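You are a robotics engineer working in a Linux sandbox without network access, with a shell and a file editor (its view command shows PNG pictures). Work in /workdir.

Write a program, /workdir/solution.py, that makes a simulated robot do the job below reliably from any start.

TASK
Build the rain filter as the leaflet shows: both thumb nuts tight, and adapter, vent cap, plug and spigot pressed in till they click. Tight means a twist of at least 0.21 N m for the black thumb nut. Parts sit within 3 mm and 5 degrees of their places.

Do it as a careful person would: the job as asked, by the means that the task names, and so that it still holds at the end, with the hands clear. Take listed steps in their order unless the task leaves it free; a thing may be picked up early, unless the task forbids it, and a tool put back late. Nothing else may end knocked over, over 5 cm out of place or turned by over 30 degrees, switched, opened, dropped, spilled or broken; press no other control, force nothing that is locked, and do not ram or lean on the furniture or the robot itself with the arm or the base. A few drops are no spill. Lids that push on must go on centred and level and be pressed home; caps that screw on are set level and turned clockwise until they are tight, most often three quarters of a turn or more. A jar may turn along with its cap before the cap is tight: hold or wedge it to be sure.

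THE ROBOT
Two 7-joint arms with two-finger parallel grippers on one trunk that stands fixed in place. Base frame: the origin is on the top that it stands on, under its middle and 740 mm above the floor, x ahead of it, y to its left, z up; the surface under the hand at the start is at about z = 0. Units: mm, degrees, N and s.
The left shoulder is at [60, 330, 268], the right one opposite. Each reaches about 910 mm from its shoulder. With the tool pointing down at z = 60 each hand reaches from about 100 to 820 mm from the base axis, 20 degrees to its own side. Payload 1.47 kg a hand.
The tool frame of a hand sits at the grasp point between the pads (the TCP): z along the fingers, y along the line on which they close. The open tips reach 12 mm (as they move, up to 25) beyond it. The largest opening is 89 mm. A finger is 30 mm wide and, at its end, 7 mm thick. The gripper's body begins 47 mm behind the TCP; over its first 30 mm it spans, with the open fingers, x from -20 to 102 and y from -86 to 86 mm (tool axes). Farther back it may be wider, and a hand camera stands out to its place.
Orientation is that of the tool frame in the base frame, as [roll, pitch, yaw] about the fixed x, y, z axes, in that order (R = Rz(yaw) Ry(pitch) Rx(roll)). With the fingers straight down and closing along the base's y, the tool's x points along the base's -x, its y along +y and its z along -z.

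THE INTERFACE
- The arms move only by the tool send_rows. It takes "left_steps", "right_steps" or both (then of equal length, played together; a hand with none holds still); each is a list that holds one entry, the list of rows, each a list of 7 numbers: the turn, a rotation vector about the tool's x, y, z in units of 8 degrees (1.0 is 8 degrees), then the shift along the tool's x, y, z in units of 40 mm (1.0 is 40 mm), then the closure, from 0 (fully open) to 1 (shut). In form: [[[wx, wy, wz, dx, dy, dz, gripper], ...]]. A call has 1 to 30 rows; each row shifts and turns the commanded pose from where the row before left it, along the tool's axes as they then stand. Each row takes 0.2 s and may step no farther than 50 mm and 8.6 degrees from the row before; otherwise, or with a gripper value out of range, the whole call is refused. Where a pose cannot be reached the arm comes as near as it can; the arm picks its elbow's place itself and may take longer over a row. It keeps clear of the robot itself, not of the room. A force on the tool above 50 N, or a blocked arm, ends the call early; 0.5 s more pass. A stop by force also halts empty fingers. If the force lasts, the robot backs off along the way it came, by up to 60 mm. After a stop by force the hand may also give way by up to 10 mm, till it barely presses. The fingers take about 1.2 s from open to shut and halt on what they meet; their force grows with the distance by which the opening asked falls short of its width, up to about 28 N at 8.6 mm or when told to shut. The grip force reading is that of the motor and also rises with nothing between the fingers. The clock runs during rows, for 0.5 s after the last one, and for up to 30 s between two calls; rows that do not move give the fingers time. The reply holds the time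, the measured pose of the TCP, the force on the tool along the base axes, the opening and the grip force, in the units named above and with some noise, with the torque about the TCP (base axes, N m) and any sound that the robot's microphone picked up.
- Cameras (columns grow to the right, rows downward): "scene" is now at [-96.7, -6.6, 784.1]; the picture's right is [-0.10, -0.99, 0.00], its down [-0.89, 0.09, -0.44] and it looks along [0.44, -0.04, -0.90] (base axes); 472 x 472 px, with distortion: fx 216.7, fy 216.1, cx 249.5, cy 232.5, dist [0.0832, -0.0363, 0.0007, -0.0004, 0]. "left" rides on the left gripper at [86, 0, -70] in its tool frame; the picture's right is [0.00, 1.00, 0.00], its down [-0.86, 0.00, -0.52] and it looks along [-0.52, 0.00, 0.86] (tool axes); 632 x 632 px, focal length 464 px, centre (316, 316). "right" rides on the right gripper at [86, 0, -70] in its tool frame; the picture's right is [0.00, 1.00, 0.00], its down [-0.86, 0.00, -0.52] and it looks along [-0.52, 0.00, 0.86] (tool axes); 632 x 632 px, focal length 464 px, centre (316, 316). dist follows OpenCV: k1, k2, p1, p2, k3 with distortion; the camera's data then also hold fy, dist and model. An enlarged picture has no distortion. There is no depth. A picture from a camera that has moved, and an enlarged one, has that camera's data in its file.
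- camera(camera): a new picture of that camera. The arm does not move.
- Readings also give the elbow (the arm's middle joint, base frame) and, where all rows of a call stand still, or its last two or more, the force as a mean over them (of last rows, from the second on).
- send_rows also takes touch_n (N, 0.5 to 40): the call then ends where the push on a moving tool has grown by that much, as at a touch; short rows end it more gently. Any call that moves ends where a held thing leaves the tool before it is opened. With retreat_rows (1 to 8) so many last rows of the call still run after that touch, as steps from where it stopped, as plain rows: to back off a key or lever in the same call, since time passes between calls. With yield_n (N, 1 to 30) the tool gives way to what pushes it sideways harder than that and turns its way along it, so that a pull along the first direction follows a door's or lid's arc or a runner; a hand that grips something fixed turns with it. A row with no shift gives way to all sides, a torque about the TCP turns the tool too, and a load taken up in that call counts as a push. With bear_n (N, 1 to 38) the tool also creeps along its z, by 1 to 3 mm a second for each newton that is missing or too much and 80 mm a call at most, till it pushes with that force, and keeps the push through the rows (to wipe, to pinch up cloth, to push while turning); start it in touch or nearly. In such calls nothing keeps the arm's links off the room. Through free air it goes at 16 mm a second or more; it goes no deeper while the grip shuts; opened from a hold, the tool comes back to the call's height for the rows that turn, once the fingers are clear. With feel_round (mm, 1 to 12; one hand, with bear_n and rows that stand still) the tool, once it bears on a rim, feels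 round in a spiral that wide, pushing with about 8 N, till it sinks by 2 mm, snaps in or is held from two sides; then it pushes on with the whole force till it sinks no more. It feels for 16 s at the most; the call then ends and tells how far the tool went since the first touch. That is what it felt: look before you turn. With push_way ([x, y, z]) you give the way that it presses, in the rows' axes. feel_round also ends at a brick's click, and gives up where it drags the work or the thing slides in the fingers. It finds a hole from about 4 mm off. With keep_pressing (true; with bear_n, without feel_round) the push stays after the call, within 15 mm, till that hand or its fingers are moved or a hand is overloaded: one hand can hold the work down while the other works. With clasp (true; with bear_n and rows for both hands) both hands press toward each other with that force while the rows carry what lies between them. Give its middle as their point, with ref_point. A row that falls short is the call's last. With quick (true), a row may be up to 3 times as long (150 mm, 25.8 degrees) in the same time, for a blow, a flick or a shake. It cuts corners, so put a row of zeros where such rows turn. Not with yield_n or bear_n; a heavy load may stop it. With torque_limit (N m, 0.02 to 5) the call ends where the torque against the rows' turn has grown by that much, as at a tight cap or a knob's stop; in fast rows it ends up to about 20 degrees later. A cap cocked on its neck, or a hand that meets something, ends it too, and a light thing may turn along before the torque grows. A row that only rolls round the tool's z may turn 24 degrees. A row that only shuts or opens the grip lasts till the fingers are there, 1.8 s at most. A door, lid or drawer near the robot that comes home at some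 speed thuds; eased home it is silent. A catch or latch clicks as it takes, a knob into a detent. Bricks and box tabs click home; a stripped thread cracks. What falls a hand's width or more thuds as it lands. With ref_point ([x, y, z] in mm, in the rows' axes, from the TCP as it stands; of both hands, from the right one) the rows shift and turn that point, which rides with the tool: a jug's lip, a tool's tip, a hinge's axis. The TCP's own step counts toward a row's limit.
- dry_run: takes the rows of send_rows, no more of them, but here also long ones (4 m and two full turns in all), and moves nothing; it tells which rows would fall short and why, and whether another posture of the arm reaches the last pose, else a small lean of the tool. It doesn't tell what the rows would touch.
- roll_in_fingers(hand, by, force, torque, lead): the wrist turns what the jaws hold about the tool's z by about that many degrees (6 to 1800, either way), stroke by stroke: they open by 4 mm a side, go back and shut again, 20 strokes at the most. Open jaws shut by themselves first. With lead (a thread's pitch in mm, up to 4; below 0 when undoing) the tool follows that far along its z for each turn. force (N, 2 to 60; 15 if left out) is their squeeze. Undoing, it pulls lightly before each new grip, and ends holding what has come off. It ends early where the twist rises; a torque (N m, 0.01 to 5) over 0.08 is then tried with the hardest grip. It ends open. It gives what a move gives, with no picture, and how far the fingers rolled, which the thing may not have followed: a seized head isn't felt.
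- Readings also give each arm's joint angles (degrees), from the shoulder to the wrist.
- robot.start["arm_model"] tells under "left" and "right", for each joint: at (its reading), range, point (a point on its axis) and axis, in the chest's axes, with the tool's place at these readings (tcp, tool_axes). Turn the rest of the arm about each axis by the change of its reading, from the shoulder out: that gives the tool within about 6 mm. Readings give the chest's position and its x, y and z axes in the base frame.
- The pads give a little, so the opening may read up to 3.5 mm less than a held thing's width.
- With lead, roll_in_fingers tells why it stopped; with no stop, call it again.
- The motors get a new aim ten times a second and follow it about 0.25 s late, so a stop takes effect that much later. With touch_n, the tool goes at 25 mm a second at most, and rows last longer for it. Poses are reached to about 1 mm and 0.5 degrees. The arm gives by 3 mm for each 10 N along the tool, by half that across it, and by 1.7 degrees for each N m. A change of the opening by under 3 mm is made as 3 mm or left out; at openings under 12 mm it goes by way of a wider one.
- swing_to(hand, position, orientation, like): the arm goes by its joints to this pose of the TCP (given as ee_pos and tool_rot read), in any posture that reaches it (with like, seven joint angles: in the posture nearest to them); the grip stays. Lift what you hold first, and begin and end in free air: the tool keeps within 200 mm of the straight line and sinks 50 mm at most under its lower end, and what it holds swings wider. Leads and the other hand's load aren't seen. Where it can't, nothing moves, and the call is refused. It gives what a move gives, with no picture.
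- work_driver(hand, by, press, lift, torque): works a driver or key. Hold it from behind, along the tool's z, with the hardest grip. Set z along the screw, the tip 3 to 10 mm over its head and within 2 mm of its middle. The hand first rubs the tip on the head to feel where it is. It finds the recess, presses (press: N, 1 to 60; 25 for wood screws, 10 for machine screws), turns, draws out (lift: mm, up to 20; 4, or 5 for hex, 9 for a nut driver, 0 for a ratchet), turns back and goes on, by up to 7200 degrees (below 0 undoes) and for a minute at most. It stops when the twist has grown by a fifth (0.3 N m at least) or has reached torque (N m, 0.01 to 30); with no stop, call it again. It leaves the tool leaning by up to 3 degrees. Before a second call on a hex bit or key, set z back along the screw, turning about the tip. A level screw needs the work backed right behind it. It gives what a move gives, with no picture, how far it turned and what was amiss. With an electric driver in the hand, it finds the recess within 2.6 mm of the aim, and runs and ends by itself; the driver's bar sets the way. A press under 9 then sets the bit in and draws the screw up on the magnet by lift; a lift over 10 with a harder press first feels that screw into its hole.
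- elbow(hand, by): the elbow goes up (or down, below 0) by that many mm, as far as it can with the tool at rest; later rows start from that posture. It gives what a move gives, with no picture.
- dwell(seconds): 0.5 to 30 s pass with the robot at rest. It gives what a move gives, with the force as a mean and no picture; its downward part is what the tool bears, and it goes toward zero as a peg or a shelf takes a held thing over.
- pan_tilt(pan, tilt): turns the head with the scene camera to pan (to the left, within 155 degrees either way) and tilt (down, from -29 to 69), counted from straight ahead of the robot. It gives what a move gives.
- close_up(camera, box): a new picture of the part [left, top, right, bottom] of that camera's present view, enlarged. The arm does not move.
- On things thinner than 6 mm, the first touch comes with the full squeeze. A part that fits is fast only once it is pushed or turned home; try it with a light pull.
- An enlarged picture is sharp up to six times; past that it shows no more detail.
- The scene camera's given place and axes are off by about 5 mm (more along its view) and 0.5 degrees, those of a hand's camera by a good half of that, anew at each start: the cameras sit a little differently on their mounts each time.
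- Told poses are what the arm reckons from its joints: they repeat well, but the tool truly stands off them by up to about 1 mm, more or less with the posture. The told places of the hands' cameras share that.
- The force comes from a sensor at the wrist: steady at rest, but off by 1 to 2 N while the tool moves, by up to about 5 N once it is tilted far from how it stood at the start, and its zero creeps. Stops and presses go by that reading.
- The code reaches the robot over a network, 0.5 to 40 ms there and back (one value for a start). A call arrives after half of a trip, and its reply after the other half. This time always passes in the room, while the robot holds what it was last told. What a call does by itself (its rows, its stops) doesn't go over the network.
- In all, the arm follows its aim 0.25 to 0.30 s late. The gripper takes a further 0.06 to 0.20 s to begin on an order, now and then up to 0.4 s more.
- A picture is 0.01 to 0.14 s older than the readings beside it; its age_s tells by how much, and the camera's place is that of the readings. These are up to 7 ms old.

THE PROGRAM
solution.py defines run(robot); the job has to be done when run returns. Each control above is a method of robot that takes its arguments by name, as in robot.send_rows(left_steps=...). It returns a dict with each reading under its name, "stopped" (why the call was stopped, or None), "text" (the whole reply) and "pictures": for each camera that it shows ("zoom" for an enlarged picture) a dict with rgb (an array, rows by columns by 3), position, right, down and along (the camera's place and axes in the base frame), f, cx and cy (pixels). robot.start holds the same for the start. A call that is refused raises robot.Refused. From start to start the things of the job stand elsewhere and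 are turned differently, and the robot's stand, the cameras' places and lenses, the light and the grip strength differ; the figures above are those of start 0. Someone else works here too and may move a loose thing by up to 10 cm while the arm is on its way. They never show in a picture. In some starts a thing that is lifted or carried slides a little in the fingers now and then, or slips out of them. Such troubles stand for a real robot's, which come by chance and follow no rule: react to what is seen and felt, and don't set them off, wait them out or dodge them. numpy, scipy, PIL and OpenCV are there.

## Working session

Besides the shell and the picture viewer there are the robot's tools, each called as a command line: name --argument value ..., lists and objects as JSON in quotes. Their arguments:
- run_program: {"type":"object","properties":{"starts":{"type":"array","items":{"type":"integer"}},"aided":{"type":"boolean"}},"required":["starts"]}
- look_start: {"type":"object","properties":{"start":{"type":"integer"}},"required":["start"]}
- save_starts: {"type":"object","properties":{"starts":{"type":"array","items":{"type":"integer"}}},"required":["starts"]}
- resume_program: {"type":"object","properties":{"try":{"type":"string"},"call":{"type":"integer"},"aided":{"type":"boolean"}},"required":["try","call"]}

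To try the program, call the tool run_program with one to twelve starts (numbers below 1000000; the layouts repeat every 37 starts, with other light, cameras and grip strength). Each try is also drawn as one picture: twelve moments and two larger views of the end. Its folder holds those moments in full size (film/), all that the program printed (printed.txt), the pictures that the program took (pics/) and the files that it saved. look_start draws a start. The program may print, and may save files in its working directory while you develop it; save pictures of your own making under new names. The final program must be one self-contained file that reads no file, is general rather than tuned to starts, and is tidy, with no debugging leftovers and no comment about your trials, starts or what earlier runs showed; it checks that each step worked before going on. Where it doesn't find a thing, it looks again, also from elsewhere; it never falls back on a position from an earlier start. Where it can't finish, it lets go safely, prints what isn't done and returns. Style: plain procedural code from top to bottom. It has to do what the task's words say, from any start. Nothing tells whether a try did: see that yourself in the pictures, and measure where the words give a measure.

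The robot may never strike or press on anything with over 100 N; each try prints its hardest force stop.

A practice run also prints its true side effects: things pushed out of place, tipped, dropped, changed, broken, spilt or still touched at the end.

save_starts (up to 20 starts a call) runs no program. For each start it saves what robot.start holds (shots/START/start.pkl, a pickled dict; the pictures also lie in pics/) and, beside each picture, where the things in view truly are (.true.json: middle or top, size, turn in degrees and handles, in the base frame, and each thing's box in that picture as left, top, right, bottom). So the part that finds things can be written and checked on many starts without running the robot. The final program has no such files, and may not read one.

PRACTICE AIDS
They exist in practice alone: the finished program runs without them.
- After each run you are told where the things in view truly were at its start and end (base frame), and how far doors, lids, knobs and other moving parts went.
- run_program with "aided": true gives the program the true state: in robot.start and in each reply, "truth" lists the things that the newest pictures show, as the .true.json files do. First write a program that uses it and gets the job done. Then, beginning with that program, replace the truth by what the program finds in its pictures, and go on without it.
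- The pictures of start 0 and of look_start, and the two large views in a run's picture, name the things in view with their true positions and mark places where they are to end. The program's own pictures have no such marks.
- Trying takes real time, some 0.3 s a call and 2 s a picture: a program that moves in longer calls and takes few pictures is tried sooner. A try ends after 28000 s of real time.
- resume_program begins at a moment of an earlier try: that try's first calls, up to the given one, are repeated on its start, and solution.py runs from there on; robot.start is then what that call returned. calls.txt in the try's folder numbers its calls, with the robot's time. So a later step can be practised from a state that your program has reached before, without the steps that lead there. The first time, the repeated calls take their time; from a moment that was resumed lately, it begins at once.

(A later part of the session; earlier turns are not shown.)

```bash
cd /workdir && cat dev/exp3.py dev/calib0.py dev/mont.py; ls runs shots/0 shots/0/pics; cat shots/0/pics/000_scene.true.json | head -c 3000
```

```text
def brief(r,h):
    keep=[l for l in r['text'].split('\n') if not any(l.startswith(k) for k in('left_','right_','chest','head','left joints','right joints','time_s','truth'))]
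    return f"t={r['time_s']} p={r[h+'_ee_pos']} rot={r[h+'_tool_rot']} F={r[h+'_force']} M={r[h+'_ft_torque']} w={r[h+'_grip_width']} g={r[h+'_grasp_force']} q={np.round(r[h+'_joint angles']).astype(int).tolist()} stop={r['stopped']} {' | '.join(keep)[:400]}"
def say(job,h,m): print('  ',m,brief(job.now,h))
def snap(job,c):
    r=job.robot.camera(camera=c)
    return r

def relocate(job,name,r):
    c=[true_places([t])[TRUE[t['name']]] for t in r.get('truth',[]) if TRUE.get(t['name'])==name.replace('second','first')]
    if c: job.places[name]=min(c,key=lambda p:np.linalg.norm(p[:3,3]-job.places[name][:3,3]))
def pick(job,name,goal,way):
  for attempt in range(3):
    plan=plan_move(job,name,job.places[name],goal,way,grips=[g for g in GRIPS[name] if g.lean==0] if 'nut' in name else None)
    h=plan.hand; take=plan.take
    print(name,h,plan.grip.lean,plan.take.opening,plan.put.opening,plan.take.angles.round(),plan.put.angles.round())
    park(job,other(h)); job.working=h
    set_grip(job,h,take.opening)
    hover=take.pose@shift(z=-60)
    travel(job,h,follow(job,h,take.angles,[take.pose@shift(z=-30),hover])[-1])
    glide(job,h,take.pose@shift(z=-25)); settle(job,h,take.pose@shift(z=-25))
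    glide(job,h,take.pose,touch_n=6)
    set_grip(job,h,plan.grip.span-9); say(job,h,'shut')
    if abs(width(job,h)-plan.grip.span)<3: break
    set_grip(job,h,take.opening); glide(job,h,shift(z=150)@tool(job,h)); relocate(job,name,snap(job,'scene')); relocate(job,name,snap(job,h))
  job.held[h]=(name,inverse(tool(job,h))@job.places.pop(name))
  glide(job,h,shift(z=85 if name in SLOTS else 45)@tool(job,h))
  snap(job,h)
  return plan
def bring(job,name,plan,way):
    h=plan.hand; put=plan.put
    travel(job,h,follow(job,h,put.angles,[frame(-way*k)@put.pose for k in(.5,1)])[-1])
    settle(job,h,frame(-way)@put.pose); say(job,h,'above')
    snap(job,h)
def leave(job,name,plan,goal):
    h=plan.hand
    set_grip(job,h,plan.put.opening); say(job,h,'open')
    job.held.pop(h,None); job.places[name]=goal
    glide(job,h,tool(job,h)@shift(z=-60)); say(job,h,'back')
    r=snap(job,h)
    print('   truth',[(t['centre'],t['yaw'],t['tilt'],t['foot_top_z']) for t in r.get('truth',[]) if TRUE.get(t['name'])==name.replace('second','first')],'goal',goal[:3,3])
def raw(job,h,rows,**o):
    return call(job,'send_rows',**{h+'_steps':[[[*(np.array(r[:6],float)/(8,8,8,40,40,40)).tolist(),float(r[6])] for r in rows]]},**o)

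def nutyaw(job,goal):
    c=[t for t in job.now.get('truth',[]) if t['name']=='black thumb nut' and np.linalg.norm(np.array(t['centre'][:2])-goal[:2,3])<10]
    return c[0]['yaw'] if c else None
def probe(job):
    h='left'; park(job,'right')
    for base,label in(((60,-330),'other'),((0,0),'mast')):
      for z in(30,90,200):
        out=[]
        for yaw in(180,135,90,0):
            T0=shift(330,base[1],z+60 if z<200 else z)@turn(z=yaw)@turn(x=180)
            T0[2,3]=max(T0[2,3],200)
            if z==30 or 1:
                a,c=reach(job,h,T0[None],room(job))
                if not np.isfinite(c[0]): out.append(None); continue
                travel(job,h,a[0])
            T1=T0.copy(); T1[2,3]=z; T2=T1.copy(); T2[0,3]=base[0]+40
            rows=rows_to(tool(job,h),T1,200)+rows_to(T1,T2,11)
            r=job.robot.dry_run(left_steps=[[[*(np.array(x)/(8,8,8,40,40,40)).tolist(),0.5] for x in rows]])
            print(label,z,yaw,len(rows),'step',round((330-T2[0,3])/len(rows_to(T1,T2,11)),1),r['text'][:500].replace('\n',' '))
def run(robot):
    st=robot.start
    P=true_places(st['truth']); P.update(true_fixtures(P))
    job=SimpleNamespace(robot=robot,now=st,arms={h:describe_arm(st,h) for h in HANDS},places=P,held={},working='right',closure={'left':0.,'right':0.})
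    if P['housing'][1,3]==-10: return probe(job)
    G=goals(P['housing'])
    for name in('lid','first nut'):
        goal,way=G[name]
        plan=pick(job,name,goal,way); h=plan.hand; bring(job,name,plan,way); T=plan.put.pose; d=unit(way)
        glide(job,h,frame(d*2)@T,touch_n=5); say(job,h,'in %s'%T[:3,3].round(1))
        if 'nut' in name:
            send(job,h,[[0]*6]*3,bear_n=8,feel_round=3); say(job,h,'felt')
            snap(job,h); send(job,h,[[0,0,0,0,0,-3]]); say(job,h,'eased'); print('yaw0',nutyaw(job,goal))
            sign=np.sign(job.arms[h]['axis'][6]@job.arms[h]['tool'][:3,2])
            shut,loose=1-20/OPEN,1-38/OPEN; gone=0
            while gone<2040:
                a=min(115-sign*posture(job,h)[6],2041-gone); n=int(np.ceil(a/23.9)); b=sign*posture(job,h)[6]+a+115; m=int(np.ceil(b/23.9))
                raw(job,h,[[0]*6+[shut]]+[[0,0,a/n,0,0,a/n/360*1.25,shut]]*n+[[0]*6+[shut]]+[[0]*6+[loose]]+[[0,0,-b/m,0,0,0,loose]]*m,torque_limit=0.15); gone+=a; print('stroke',round(gone),nutyaw(job,goal),tool(job,h)[2,3])
                if job.now['stopped']: break
            job.closure[h]=1.0; send(job,h,[[0]*6]); say(job,h,'grip')
            send(job,h,[[0,0,7.5,0,0,0.026]]*30,torque_limit=0.08); say(job,h,'slow'); print('yaw',nutyaw(job,goal))
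            def log(m):
                r=job.now; print(m,round(r[h+'_tool_rot'][2],1),'nut',nutyaw(job,goal),'M',r[h+'_ft_torque'],'Fz',r[h+'_force'][2],'w',r[h+'_grip_width'],r[h+'_grasp_force'],'z',r[h+'_ee_pos'][2],r.get('heard',''),r['stopped'] or '')
            for k in range(30):
                send(job,h,[[0,0,1 if k<20 else 6,0,0,0]]); log('tight')
            for k in range(5):
                call(job,'dwell',seconds=0.5); log('dwell')
            set_grip(job,h,38); log('opened')
            send(job,h,[[0,0,-20,0,0,0]]*5); set_grip(job,h,0); log('regrip')
            for k in range(4):
                send(job,h,[[0,0,3,0,0,0]]*8); log('again')
            set_grip(job,h,38); send(job,h,[[0,0,-20,0,0,0]]*5)
            call(job,'roll_in_fingers',hand=h,by=90,torque=0.5,force=30,lead=1.25); log('rif'); print(job.now['text'][-200:])
            set_grip(job,h,38); send(job,h,[[0,0,0,0,0,-22]]); 
            b=sign*posture(job,h)[6]+110; send(job,h,[[0,0,-b/12,0,0,0]]*12); set_grip(job,h,15)
            send(job,h,[[0,0,0,0,0,14]],touch_n=4); log('on top')
            for f in(15,25,38,38):
                for k in range(4):
                    send(job,h,[[0]*6]*2+[[0,0,2,0,0,0]]*5,bear_n=f); log('tips %d'%f)
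            send(job,h,[[0,0,0,0,0,-20]]*2); log('off'); snap(job,h)
            return
        leave(job,name,plan,goal)
# bundle adjustment of camera mount and fixture dimensions on start 0
import sys; sys.path[:0]=['dev','src']
from a_geometry import *
import geo, pickle
from PIL import Image
def loadpic(f):
    c=geo.load(f); c['T']=frame(c['position'],np.c_[c['right'],c['down'],c['along']])
    im=np.log(c['rgb'].astype(np.float32)+20); c['img']=cv2.GaussianBlur(im,(0,0),0.8); return c
def pj(c,P,D=np.eye(4)):
    Q=carry(inverse(c['T']@D),P); return Q[:,:2]/Q[:,2:]*c['f']+[c['cx'],c['cy']]
def find(c,q,n,reach):
    s=np.arange(-reach-1,reach+1.01,0.5)
    xy=(q[:,None]+n[:,None]*s[None,:,None]-0.5).astype(np.float32)
    t=np.c_[-n[:,1],n[:,0]].astype(np.float32)
    pr=sum(cv2.remap(c['img'],xy[...,0]+k*t[:,:1],xy[...,1]+k*t[:,1:],cv2.INTER_LINEAR) for k in(-1.5,0,1.5))/3
    g=np.linalg.norm(pr[:,2:]-pr[:,:-2],axis=2); s=s[1:-1]
    pk=(g[:,1:-1]>=g[:,2:])&(g[:,1:-1]>g[:,:-2])
    w=g[:,1:-1]*pk*np.exp(-0.5*(s[1:-1]/reach)**2)
    i=w.argmax(1)+1; r=np.arange(len(q)); a,b,d=g[r,i-1],g[r,i],g[r,i+1]
    off=s[i]+0.25*(a-d)/np.minimum(a-2*b+d,-1e-9)
    return off,w.max(1)
D0=dict(hx=49,hy=114,top=92,wall=4,by=72,br=29.5,bw=2.5,bz=26,fy=-82,fr=22.5,fw=2.2,fz=42,floor=16,lz=53,lx=49,ly=114,holey=137,holer=5,cy=72,cr=28,cw=3,cz=69,ny=-82,nr=8,nz=63,X=260,
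 sy=137,sr=4,sz=108,py=149,pz=92,px=14,dz=44,dy=72,ez=60,ey=-82,pr=12,pb=8,pl=11)
def model(d):
    H=[prism(d['hx'],d['hy'],0,d['top'],wall=d['wall'],edges='top'),
       rod(d['br'],0,d['bz'],d['br']-d['bw'],at=shift(0,d['by']),edges='top'),rod(d['fr'],0,d['fz'],d['fr']-d['fw'],at=shift(0,d['fy']),edges='top'),
       prism(d['hx']-d['wall'],d['hy']-d['wall'],0,d['floor'],edges='top')]
    for s in(-1,1):
        H+=[rod(d['sr'],d['pz'],d['sz'],at=shift(0,s*d['sy'])),block((-d['px'],d['px']),(s*d['hy'],s*d['py']),(0,d['pz']),edges='top')]
    for y,z in((d['dy'],d['dz']),(d['ey'],d['ez'])):
        H+=[rod(d['pr'],-1,d['pl'],d['pb'],at=shift(-d['hx'],y,z)@turn(y=-90))]
    L=[prism(d['lx'],d['ly'],50,d['lz'],edges='top'),rod(d['cr'],51,d['cz'],d['cr']-d['cw'],at=shift(0,d['cy']),edges='top'),rod(d['nr'],51,d['nz'],at=shift(0,d['ny']),edges='top')]
    for s in(-1,1): L+=[rod(d['holer'],50,d['lz'],at=shift(0,s*d['holey']),edges='top')]
    return placed(H,shift(d['X'],-60))+placed(L,shift(390,-60))
def overlay(c,shape,D,step=3,k=1):
    eye=(c['T']@D)[:3,3]; P,t=outline(shape,eye,step); P=P[in_sight(P,eye,shape)]
    im=cv2.resize((255*(c['rgb']/255.)**0.7).astype(np.uint8),None,fx=k,fy=k,interpolation=cv2.INTER_CUBIC)
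    for u,v in pj(c,P,D)*k-0.5:
        if abs(u)<5000 and abs(v)<5000: cv2.circle(im,(int(round(u)),int(round(v))),1 if k>1 else 0,(255,0,0),-1)
    return im
def adjust(pics,model,d,keys,cal,free_cal=True,reaches=(10,7,5,3,2,2),step=3):
    x=np.r_[cal,[d[k] for k in keys]].astype(float); x0=x.copy()
    for reach in reaches:
        dd=dict(d,**dict(zip(keys,x[6:]))); D=nudged(np.eye(4),x[:6]); sh=model(dd); J=[];Rr=[]
        for c in pics:
            eye=(c['T']@D)[:3,3]; P,t=outline(sh,eye,step); q=pj(c,P,D)
            ok=in_sight(P,eye,sh)&(q>4).all(1)&(q<np.array(c['rgb'].shape[1::-1])-4).all(1)&(carry(inverse(c['T']),P)[:,2]>10)
            if ok.sum()<3: continue
            tt=unit(pj(c,P+t*0.1,D)-q); n=np.c_[-tt[:,1],tt[:,0]]
            off,w=find(c,q[ok],n[ok],reach*max(1,c['f']/900)); cols=[]
            for i in range(len(x)):
                y=x.copy(); y[i]+=1e-3; P2=P
                if i>=6:
                    P2=outline(model(dict(d,**dict(zip(keys,y[6:])))),eye,step)[0]
                    if len(P2)!=len(P):
                        y[i]-=2e-3; P2=outline(model(dict(d,**dict(zip(keys,y[6:])))),eye,step)[0]
                        if len(P2)!=len(P): P2=P
                cols.append(((pj(c,P2,nudged(np.eye(4),y[:6]))-q)*n).sum(1)[ok]/(y[i]-x[i]))
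            g=w>0.02; J.append(np.array(cols).T[g]); Rr.append(off[g])
        J=np.vstack(J);Rr=np.concatenate(Rr); dx=np.zeros(len(x))
        pri=np.r_[np.full(6,0.1 if free_cal else 1e4),np.full(len(keys),0.3)]
        for it in range(15):
            e=Rr-J@dx; w=1/(1+(e/max(0.6,reach/4))**2)
            dx=np.linalg.solve((J.T*w)@J+np.diag(pri**2),(J.T*w)@Rr-pri**2*(x-x0))
        x+=dx; print(reach,len(Rr),'med',np.median(np.abs(Rr-J@dx)).round(2),x[:6].round(2))
    return dict(d,**dict(zip(keys,x[6:]))),x[:6]
if __name__=='__main__':
    fs=[f'runs/004_start0/pics/{n}' for n in '005_right 006_zoom 010_right 011_zoom 017_right 018_zoom 024_right 025_zoom 030_right 031_zoom 034_right 035_zoom'.split()]+['runs/005_start0/pics/034_right','runs/006_start0/pics/008_right','runs/006_start0/pics/005_right']
    pics=[loadpic(f) for f in fs]
    d,cal=adjust(pics,model,D0,['top','X'],np.zeros(6))
    d,cal=adjust(pics,model,d,list(D0),cal,reaches=(5,3,2,2))
    print({k:round(float(v),2) for k,v in d.items()}); pickle.dump((d,cal),open('dev/cal0.pkl','wb'))
    D=nudged(np.eye(4),cal)
    Image.fromarray(np.vstack([np.hstack([overlay(pics[i],model(d),D,1.5) for i in r]) for r in((1,3,7),(11,12,13))])).save('v/a.png')
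import sys
from PIL import Image, ImageDraw
out=sys.argv[1]; cols=int(sys.argv[2]); fs=sys.argv[3:]
import os
sz=int(os.environ.get('SZ',632))
W=Image.new('RGB',(cols*sz,((len(fs)+cols-1)//cols)*sz))
for i,f in enumerate(fs):
    im=Image.open(f).convert('RGB'); k=sz/max(im.size); im=im.resize((int(im.size[0]*k),int(im.size[1]*k)),Image.LANCZOS)
    g=float(os.environ.get('GAM',1))
    if g!=1: im=im.point(lambda v:int(255*(v/255)**g))
    ImageDraw.Draw(im).text((4,4),f[-28:],fill=(255,255,0))
    W.paste(im,((i%cols)*sz,(i//cols)*sz))
W.save(out)
runs:
003_start0
004_start0
005_start0
006_start0
007_start0
008_start5
009_start5
010_start5
011_start22
011_start23
011_start30
011_start9
012_start12
012_start23
012_start30
012_start9

shots/0:
pics
start.pkl

shots/0/pics:
000_left.json
000_left.png
000_left.true.json
000_right.json
000_right.png
000_right.true.json
000_scene.json
000_scene.png
000_scene.true.json
{"time_s": 0.0, "things": [{"name": "weir plate", "centre": [365.0, 200.0, 44.0], "size": [6.0, 88.0, 72.0], "yaw": -90.0, "tilt": 0, "foot_top_z": [8.0, 80.0], "box": [180, 199, 186, 225]}, {"name": "coarse screen", "centre": [365.0, 158.0, 44.0], "size": [6.0, 88.0, 72.0], "yaw": -90.0, "tilt": 0, "foot_top_z": [8.0, 80.0], "box": [191, 198, 197, 224]}, {"name": "fine screen", "centre": [365.0, 242.0, 44.0], "size": [6.0, 88.0, 72.0], "yaw": -90.0, "tilt": 0, "foot_top_z": [8.0, 80.0], "box": [167, 200, 176, 226]}, {"name": "leaf basket", "centre": [116.0, -92.0, 36.0], "size": [56.0, 56.0, 72.0], "yaw": 15.0, "tilt": 0, "foot_top_z": [0.0, 72.0], "box": [258, 257, 275, 277]}, {"name": "float ball", "centre": [392.0, -268.0, 26.0], "size": [36.0, 36.0, 36.0], "yaw": -138.0, "tilt": 0, "foot_top_z": [8.0, 44.0], "box": [294, 196, 303, 205]}, {"name": "filter lid",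 "centre": [390.0, -60.0, 64.0], "size": [304.0, 98.0, 27.0], "yaw": -90.0, "tilt": 0, "foot_top_z": [50.0, 77.0], "box": [211, 189, 287, 215]}, {"name": "black thumb nut", "centre": [510.0, -347.0, 8.0], "size": [30.0, 30.0, 16.0], "yaw": 134.0, "tilt": 0, "foot_top_z": [0.0, 16.0], "box": [306, 175, 313, 182]}, {"name": "black thumb nut", "centre": [190.0, -85.0, 8.0], "size": [30.0, 30.0, 16.0], "yaw": -107.0, "tilt": 0, "foot_top_z": [0.0, 16.0], "box": [257, 247, 265, 255]}, {"name": "downspout adapter", "centre": [127.0, 223.0, 22.0], "size": [58.0, 81.0, 43.0], "yaw": -59.0, "tilt": 0, "foot_top_z": [0.0, 43.0], "box": [163, 261, 189, 288]}, {"name": "vent cap", "centre": [45.0, -172.0, 10.0], "size": [24.0, 24.0, 19.0], "yaw": -71.0, "tilt": 0, "foot_top_z": [0.0, 19.0], "box": [287, 283, 294, 290]}, {"name": "drain plug", "centre": [242.0, -292.0, 25.0], "size": [26.0, 26.0, 35.0], "yaw": -90.0, "tilt": 90, "foot_top_z": [12.0, 39.0], "box": [308, 227, 317, 237]}, {"name": "hose spigot", "centre": [307.0, -318.0, 21.0], "size": [26.0, 26.0, 54.0], "yaw": -68.0, "tilt": 90, "foot_top_z": [8.0, 34.0], "box": [309, 212, 319, 223]}, {"name": "filter leaflet", "centre": [607.0, -22.0, 133.0], "size": [420.0, 193.0, 265.0], "yaw": -81.0, "tilt": 0, "foot_top_z": [0.0, 265.0], "box": [169, 96, 285, 195]}, {"name": "cracked roller", "centre": [245.0, -550.0, 20.0], "size": [56.0, 56.0, 40.0], "yaw": -90.0, "tilt": 0, "foot_top_z": [0.0, 40.0], "box": [367, 219, 385, 231]}]}
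```

View /workdir/start0/pics/000_scene.png

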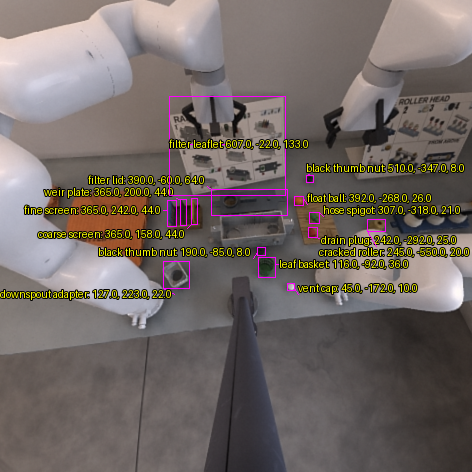

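View /workdir/start0/pics/000_left.png

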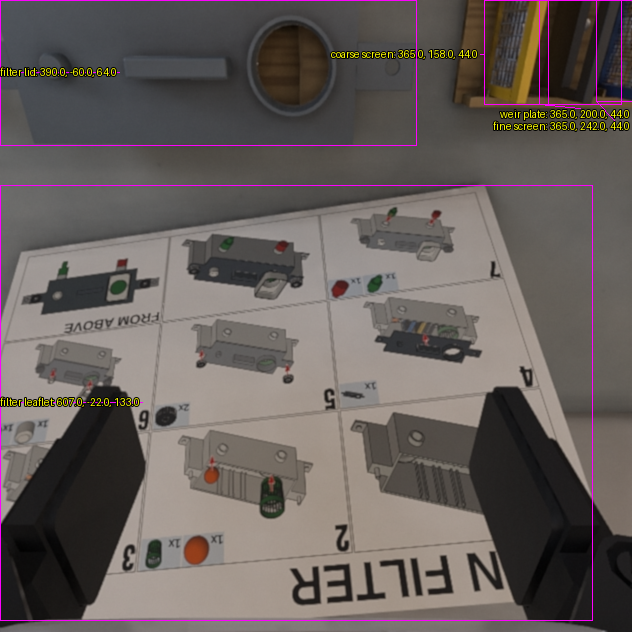

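```bash
cd /workdir && ls runs/010_start5/pics | grep png | tr '\n' ' '; ls runs/004_start0/pics | grep png | tr '\n' ' '; GAM=0.7 SZ=400 python3 dev/mont.py v/a.png 5 $(ls runs/010_start5/pics/*.png | sed -n '4,23p')
```

```text
000_left.png 000_right.png 000_scene.png 002_scene.png 004_scene.png 006_scene.png 016_right.png 027_right.png 035_right.png 040_right.png 054_left.png 065_left.png 070_left.png 075_left.png 081_left.png 087_left.png 095_left.png 100_left.png 105_left.png 113_left.png 121_left.png 126_left.png 130_left.png 140_left.png 148_left.png 153_left.png 157_left.png 167_left.png 170_left.png 175_left.png 180_left.png 190_left.png 198_left.png 200_left.png 216_left.png 227_right.png 236_right.png 244_right.png 246_right.png 262_right.png 267_right.png 276_right.png 283_right.png 291_right.png 294_right.png 299_right.png 308_right.png 314_right.png 322_right.png 325_right.png 336_left.png 345_left.png 354_left.png 361_left.png 364_left.png 369_left.png 378_left.png 385_left.png 392_left.png 395_left.png 000_left.png 000_right.png 000_scene.png 005_right.png 006_zoom.png 010_right.png 011_zoom.png 017_right.png 018_zoom.png 024_right.png 025_zoom.png 030_right.png 031_zoom.png 034_right.png 035_zoom.png 040_right.png 041_zoom.png 047_right.png 048_zoom.png 054_right.png 055_zoom.png 061_right.png 062_zoom.png 068_right.png 069_zoom.png 075_left.png 076_zoom.png 082_left.png 083_zoom.png 089_left.png 090_zoom.png 096_left.png 097_zoom.png 103_left.png 104_zoom.png 110_left.png 111_zoom.png 
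```

View /workdir/v/a.png

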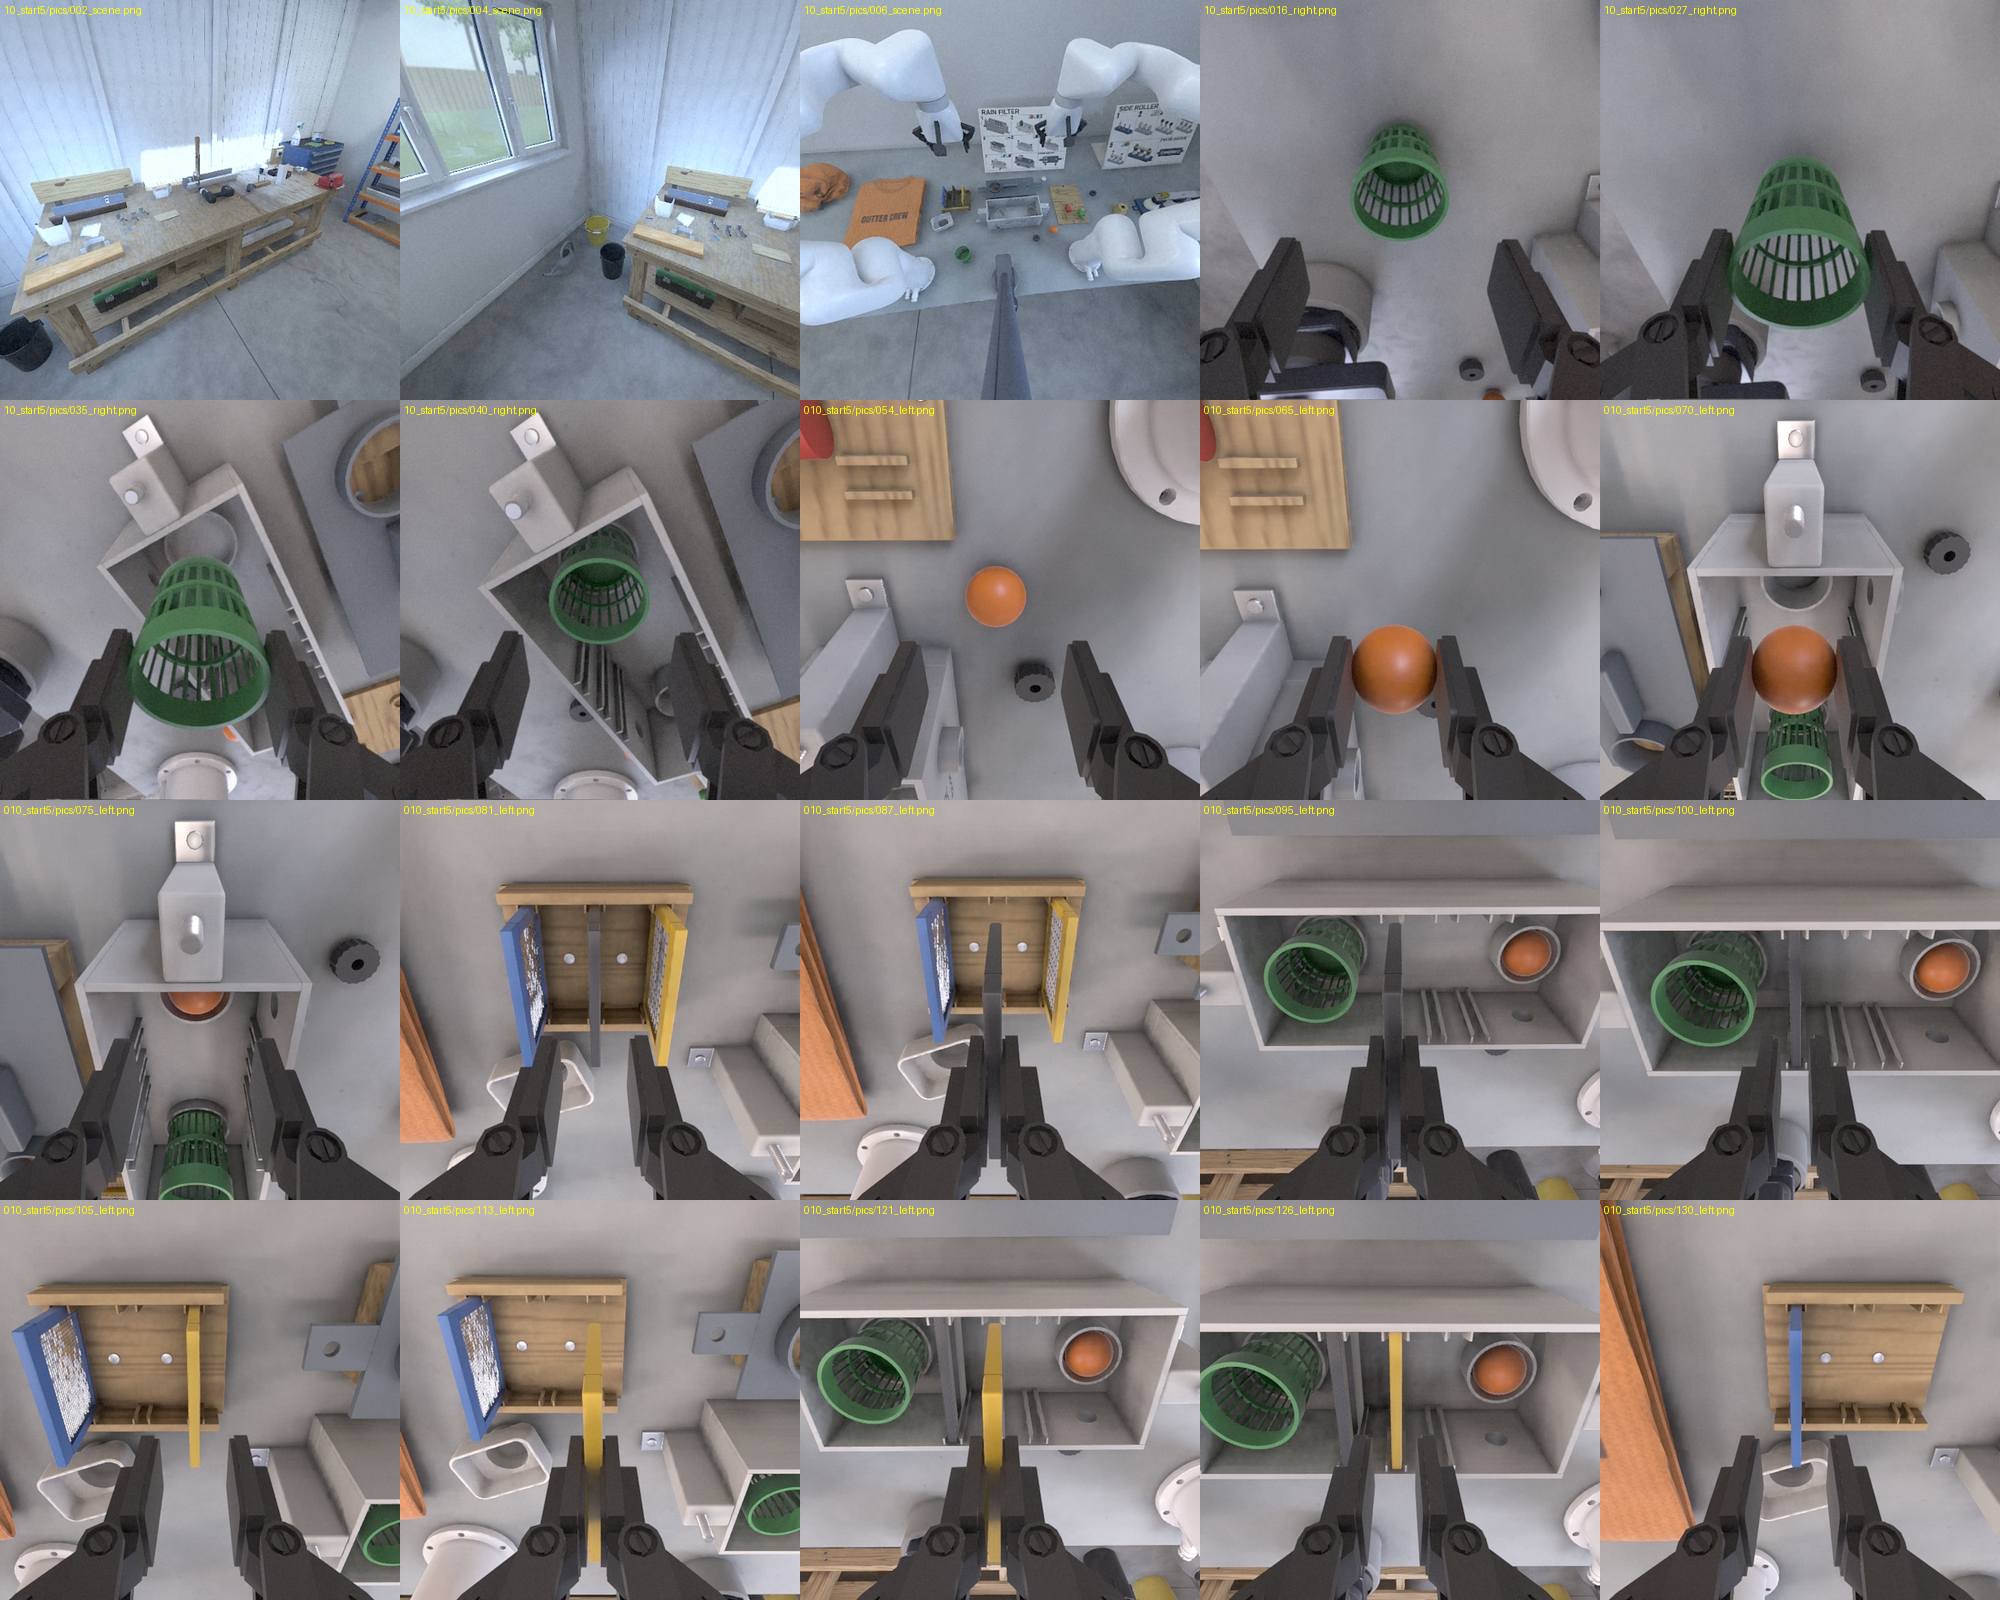

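```bash
cd /workdir && GAM=0.7 SZ=330 python3 dev/mont.py v/a.png 6 $(ls runs/010_start5/pics/*.png | sed -n '30,59p')
```

```text
(no output)
```

View /workdir/v/a.png

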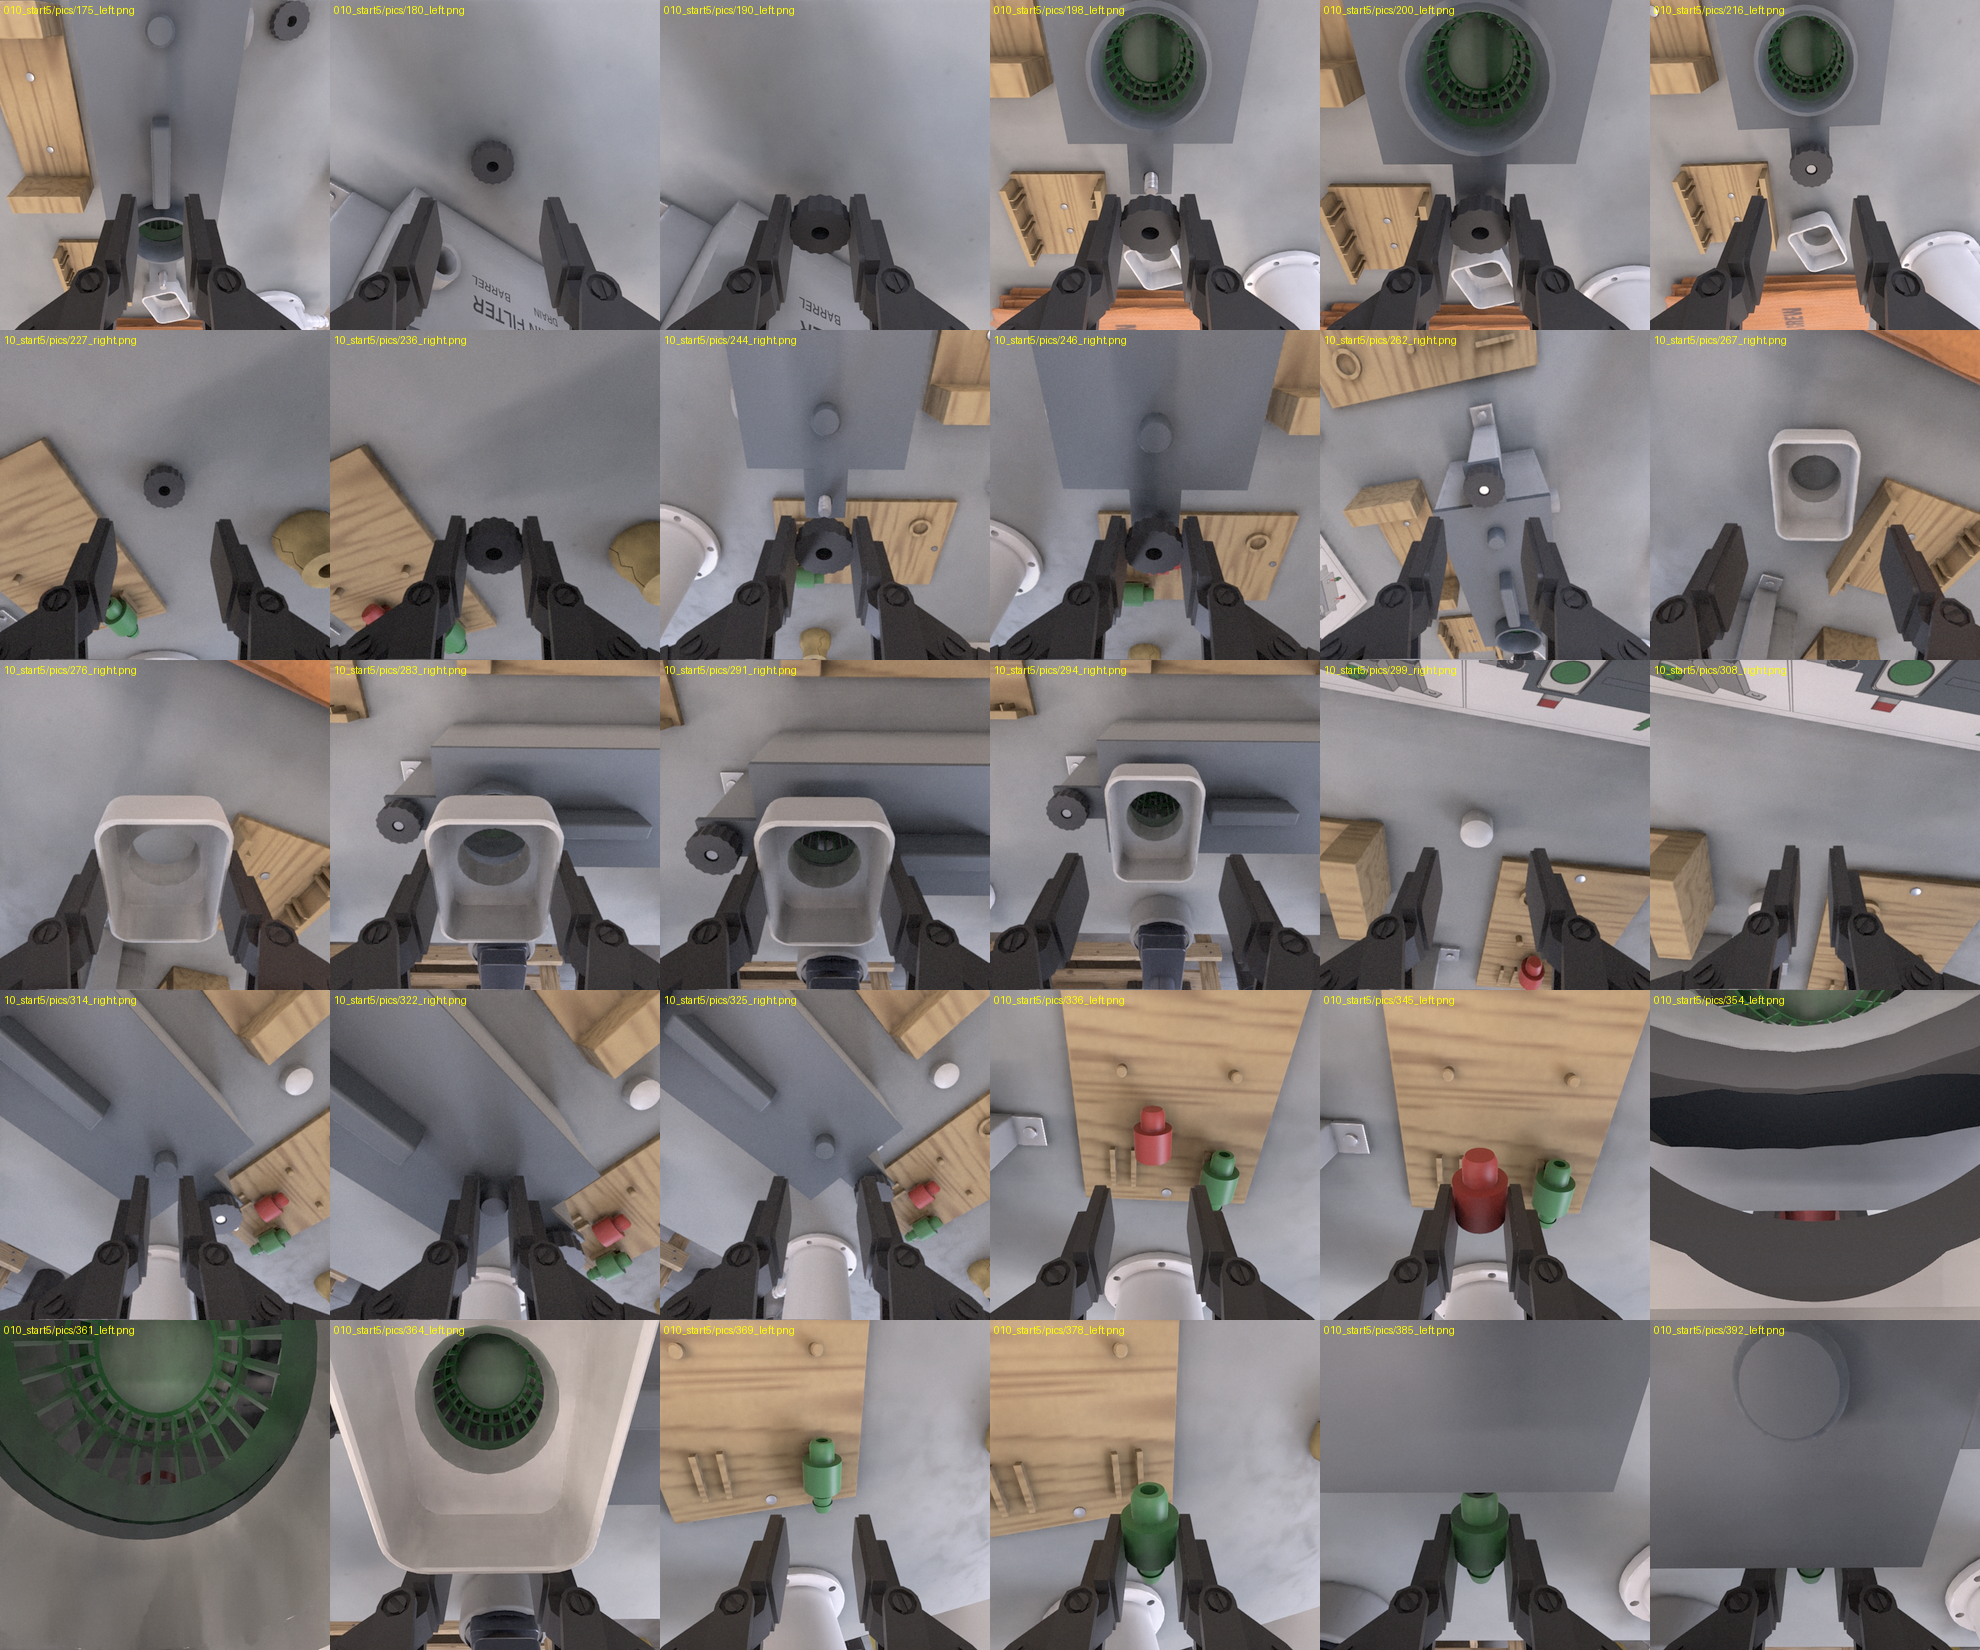

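```bash
cd /workdir && cat dev/geo.py | head -20; python3 - <<'E'
from PIL import Image
import numpy as np
ims=[]
for f,box in (('runs/010_start5/pics/180_left.png',(0,350,316,632)),('runs/010_start5/pics/308_right.png',(158,330,474,612)),('shots/3/pics/000_left.png',(0,350,316,632)),('shots/7/pics/000_right.png',(316,350,632,632))):
    im=Image.open(f).convert('RGB').crop(box).resize((948,846),Image.BICUBIC).point(lambda v:int(255*(v/255)**0.5)); ims.append(np.array(im))
Image.fromarray(np.vstack([np.hstack(ims[:2]),np.hstack(ims[2:])])).save('v/a.png')
E
```

```text
import json,numpy as np,cv2
from PIL import Image
def load(f):
    f=f.replace('.png','').replace('.json','')
    j=json.load(open(f+'.json')); j={k:(np.array(v,float) if isinstance(v,list) else v) for k,v in j.items()}
    j['rgb']=np.array(Image.open(f+'.png').convert('RGB')); return j
def ray(c,u,v):
    d=c['along']+c['right']*(u-c['cx'])/c['f']+c['down']*(v-c['cy'])/c.get('fy',c['f']); return d/np.linalg.norm(d)
def proj(c,P):
    Q=np.asarray(P,float)-c['position']; z=Q@c['along']
    return np.stack([c['cx']+c['f']*(Q@c['right'])/z,c['cy']+c.get('fy',c['f'])*(Q@c['down'])/z],-1)
def onplane(c,u,v,val,ax=2):
    d=ray(c,u,v); return c['position']+d*(val-c['position'][ax])/d[ax]
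def tri(obs):
    A=np.zeros((3,3));b=np.zeros(3)
    for c,u,v in obs:
        d=ray(c,u,v);M=np.eye(3)-np.outer(d,d);A+=M;b+=M@c['position']
    P=np.linalg.solve(A,b)
    return np.round(P,1),[np.round(proj(c,P)-[u,v],1).tolist() for c,u,v in obs]
def rect(c,O,U,V,ur,vr,k=4,grid=10,gam=0.6):
```

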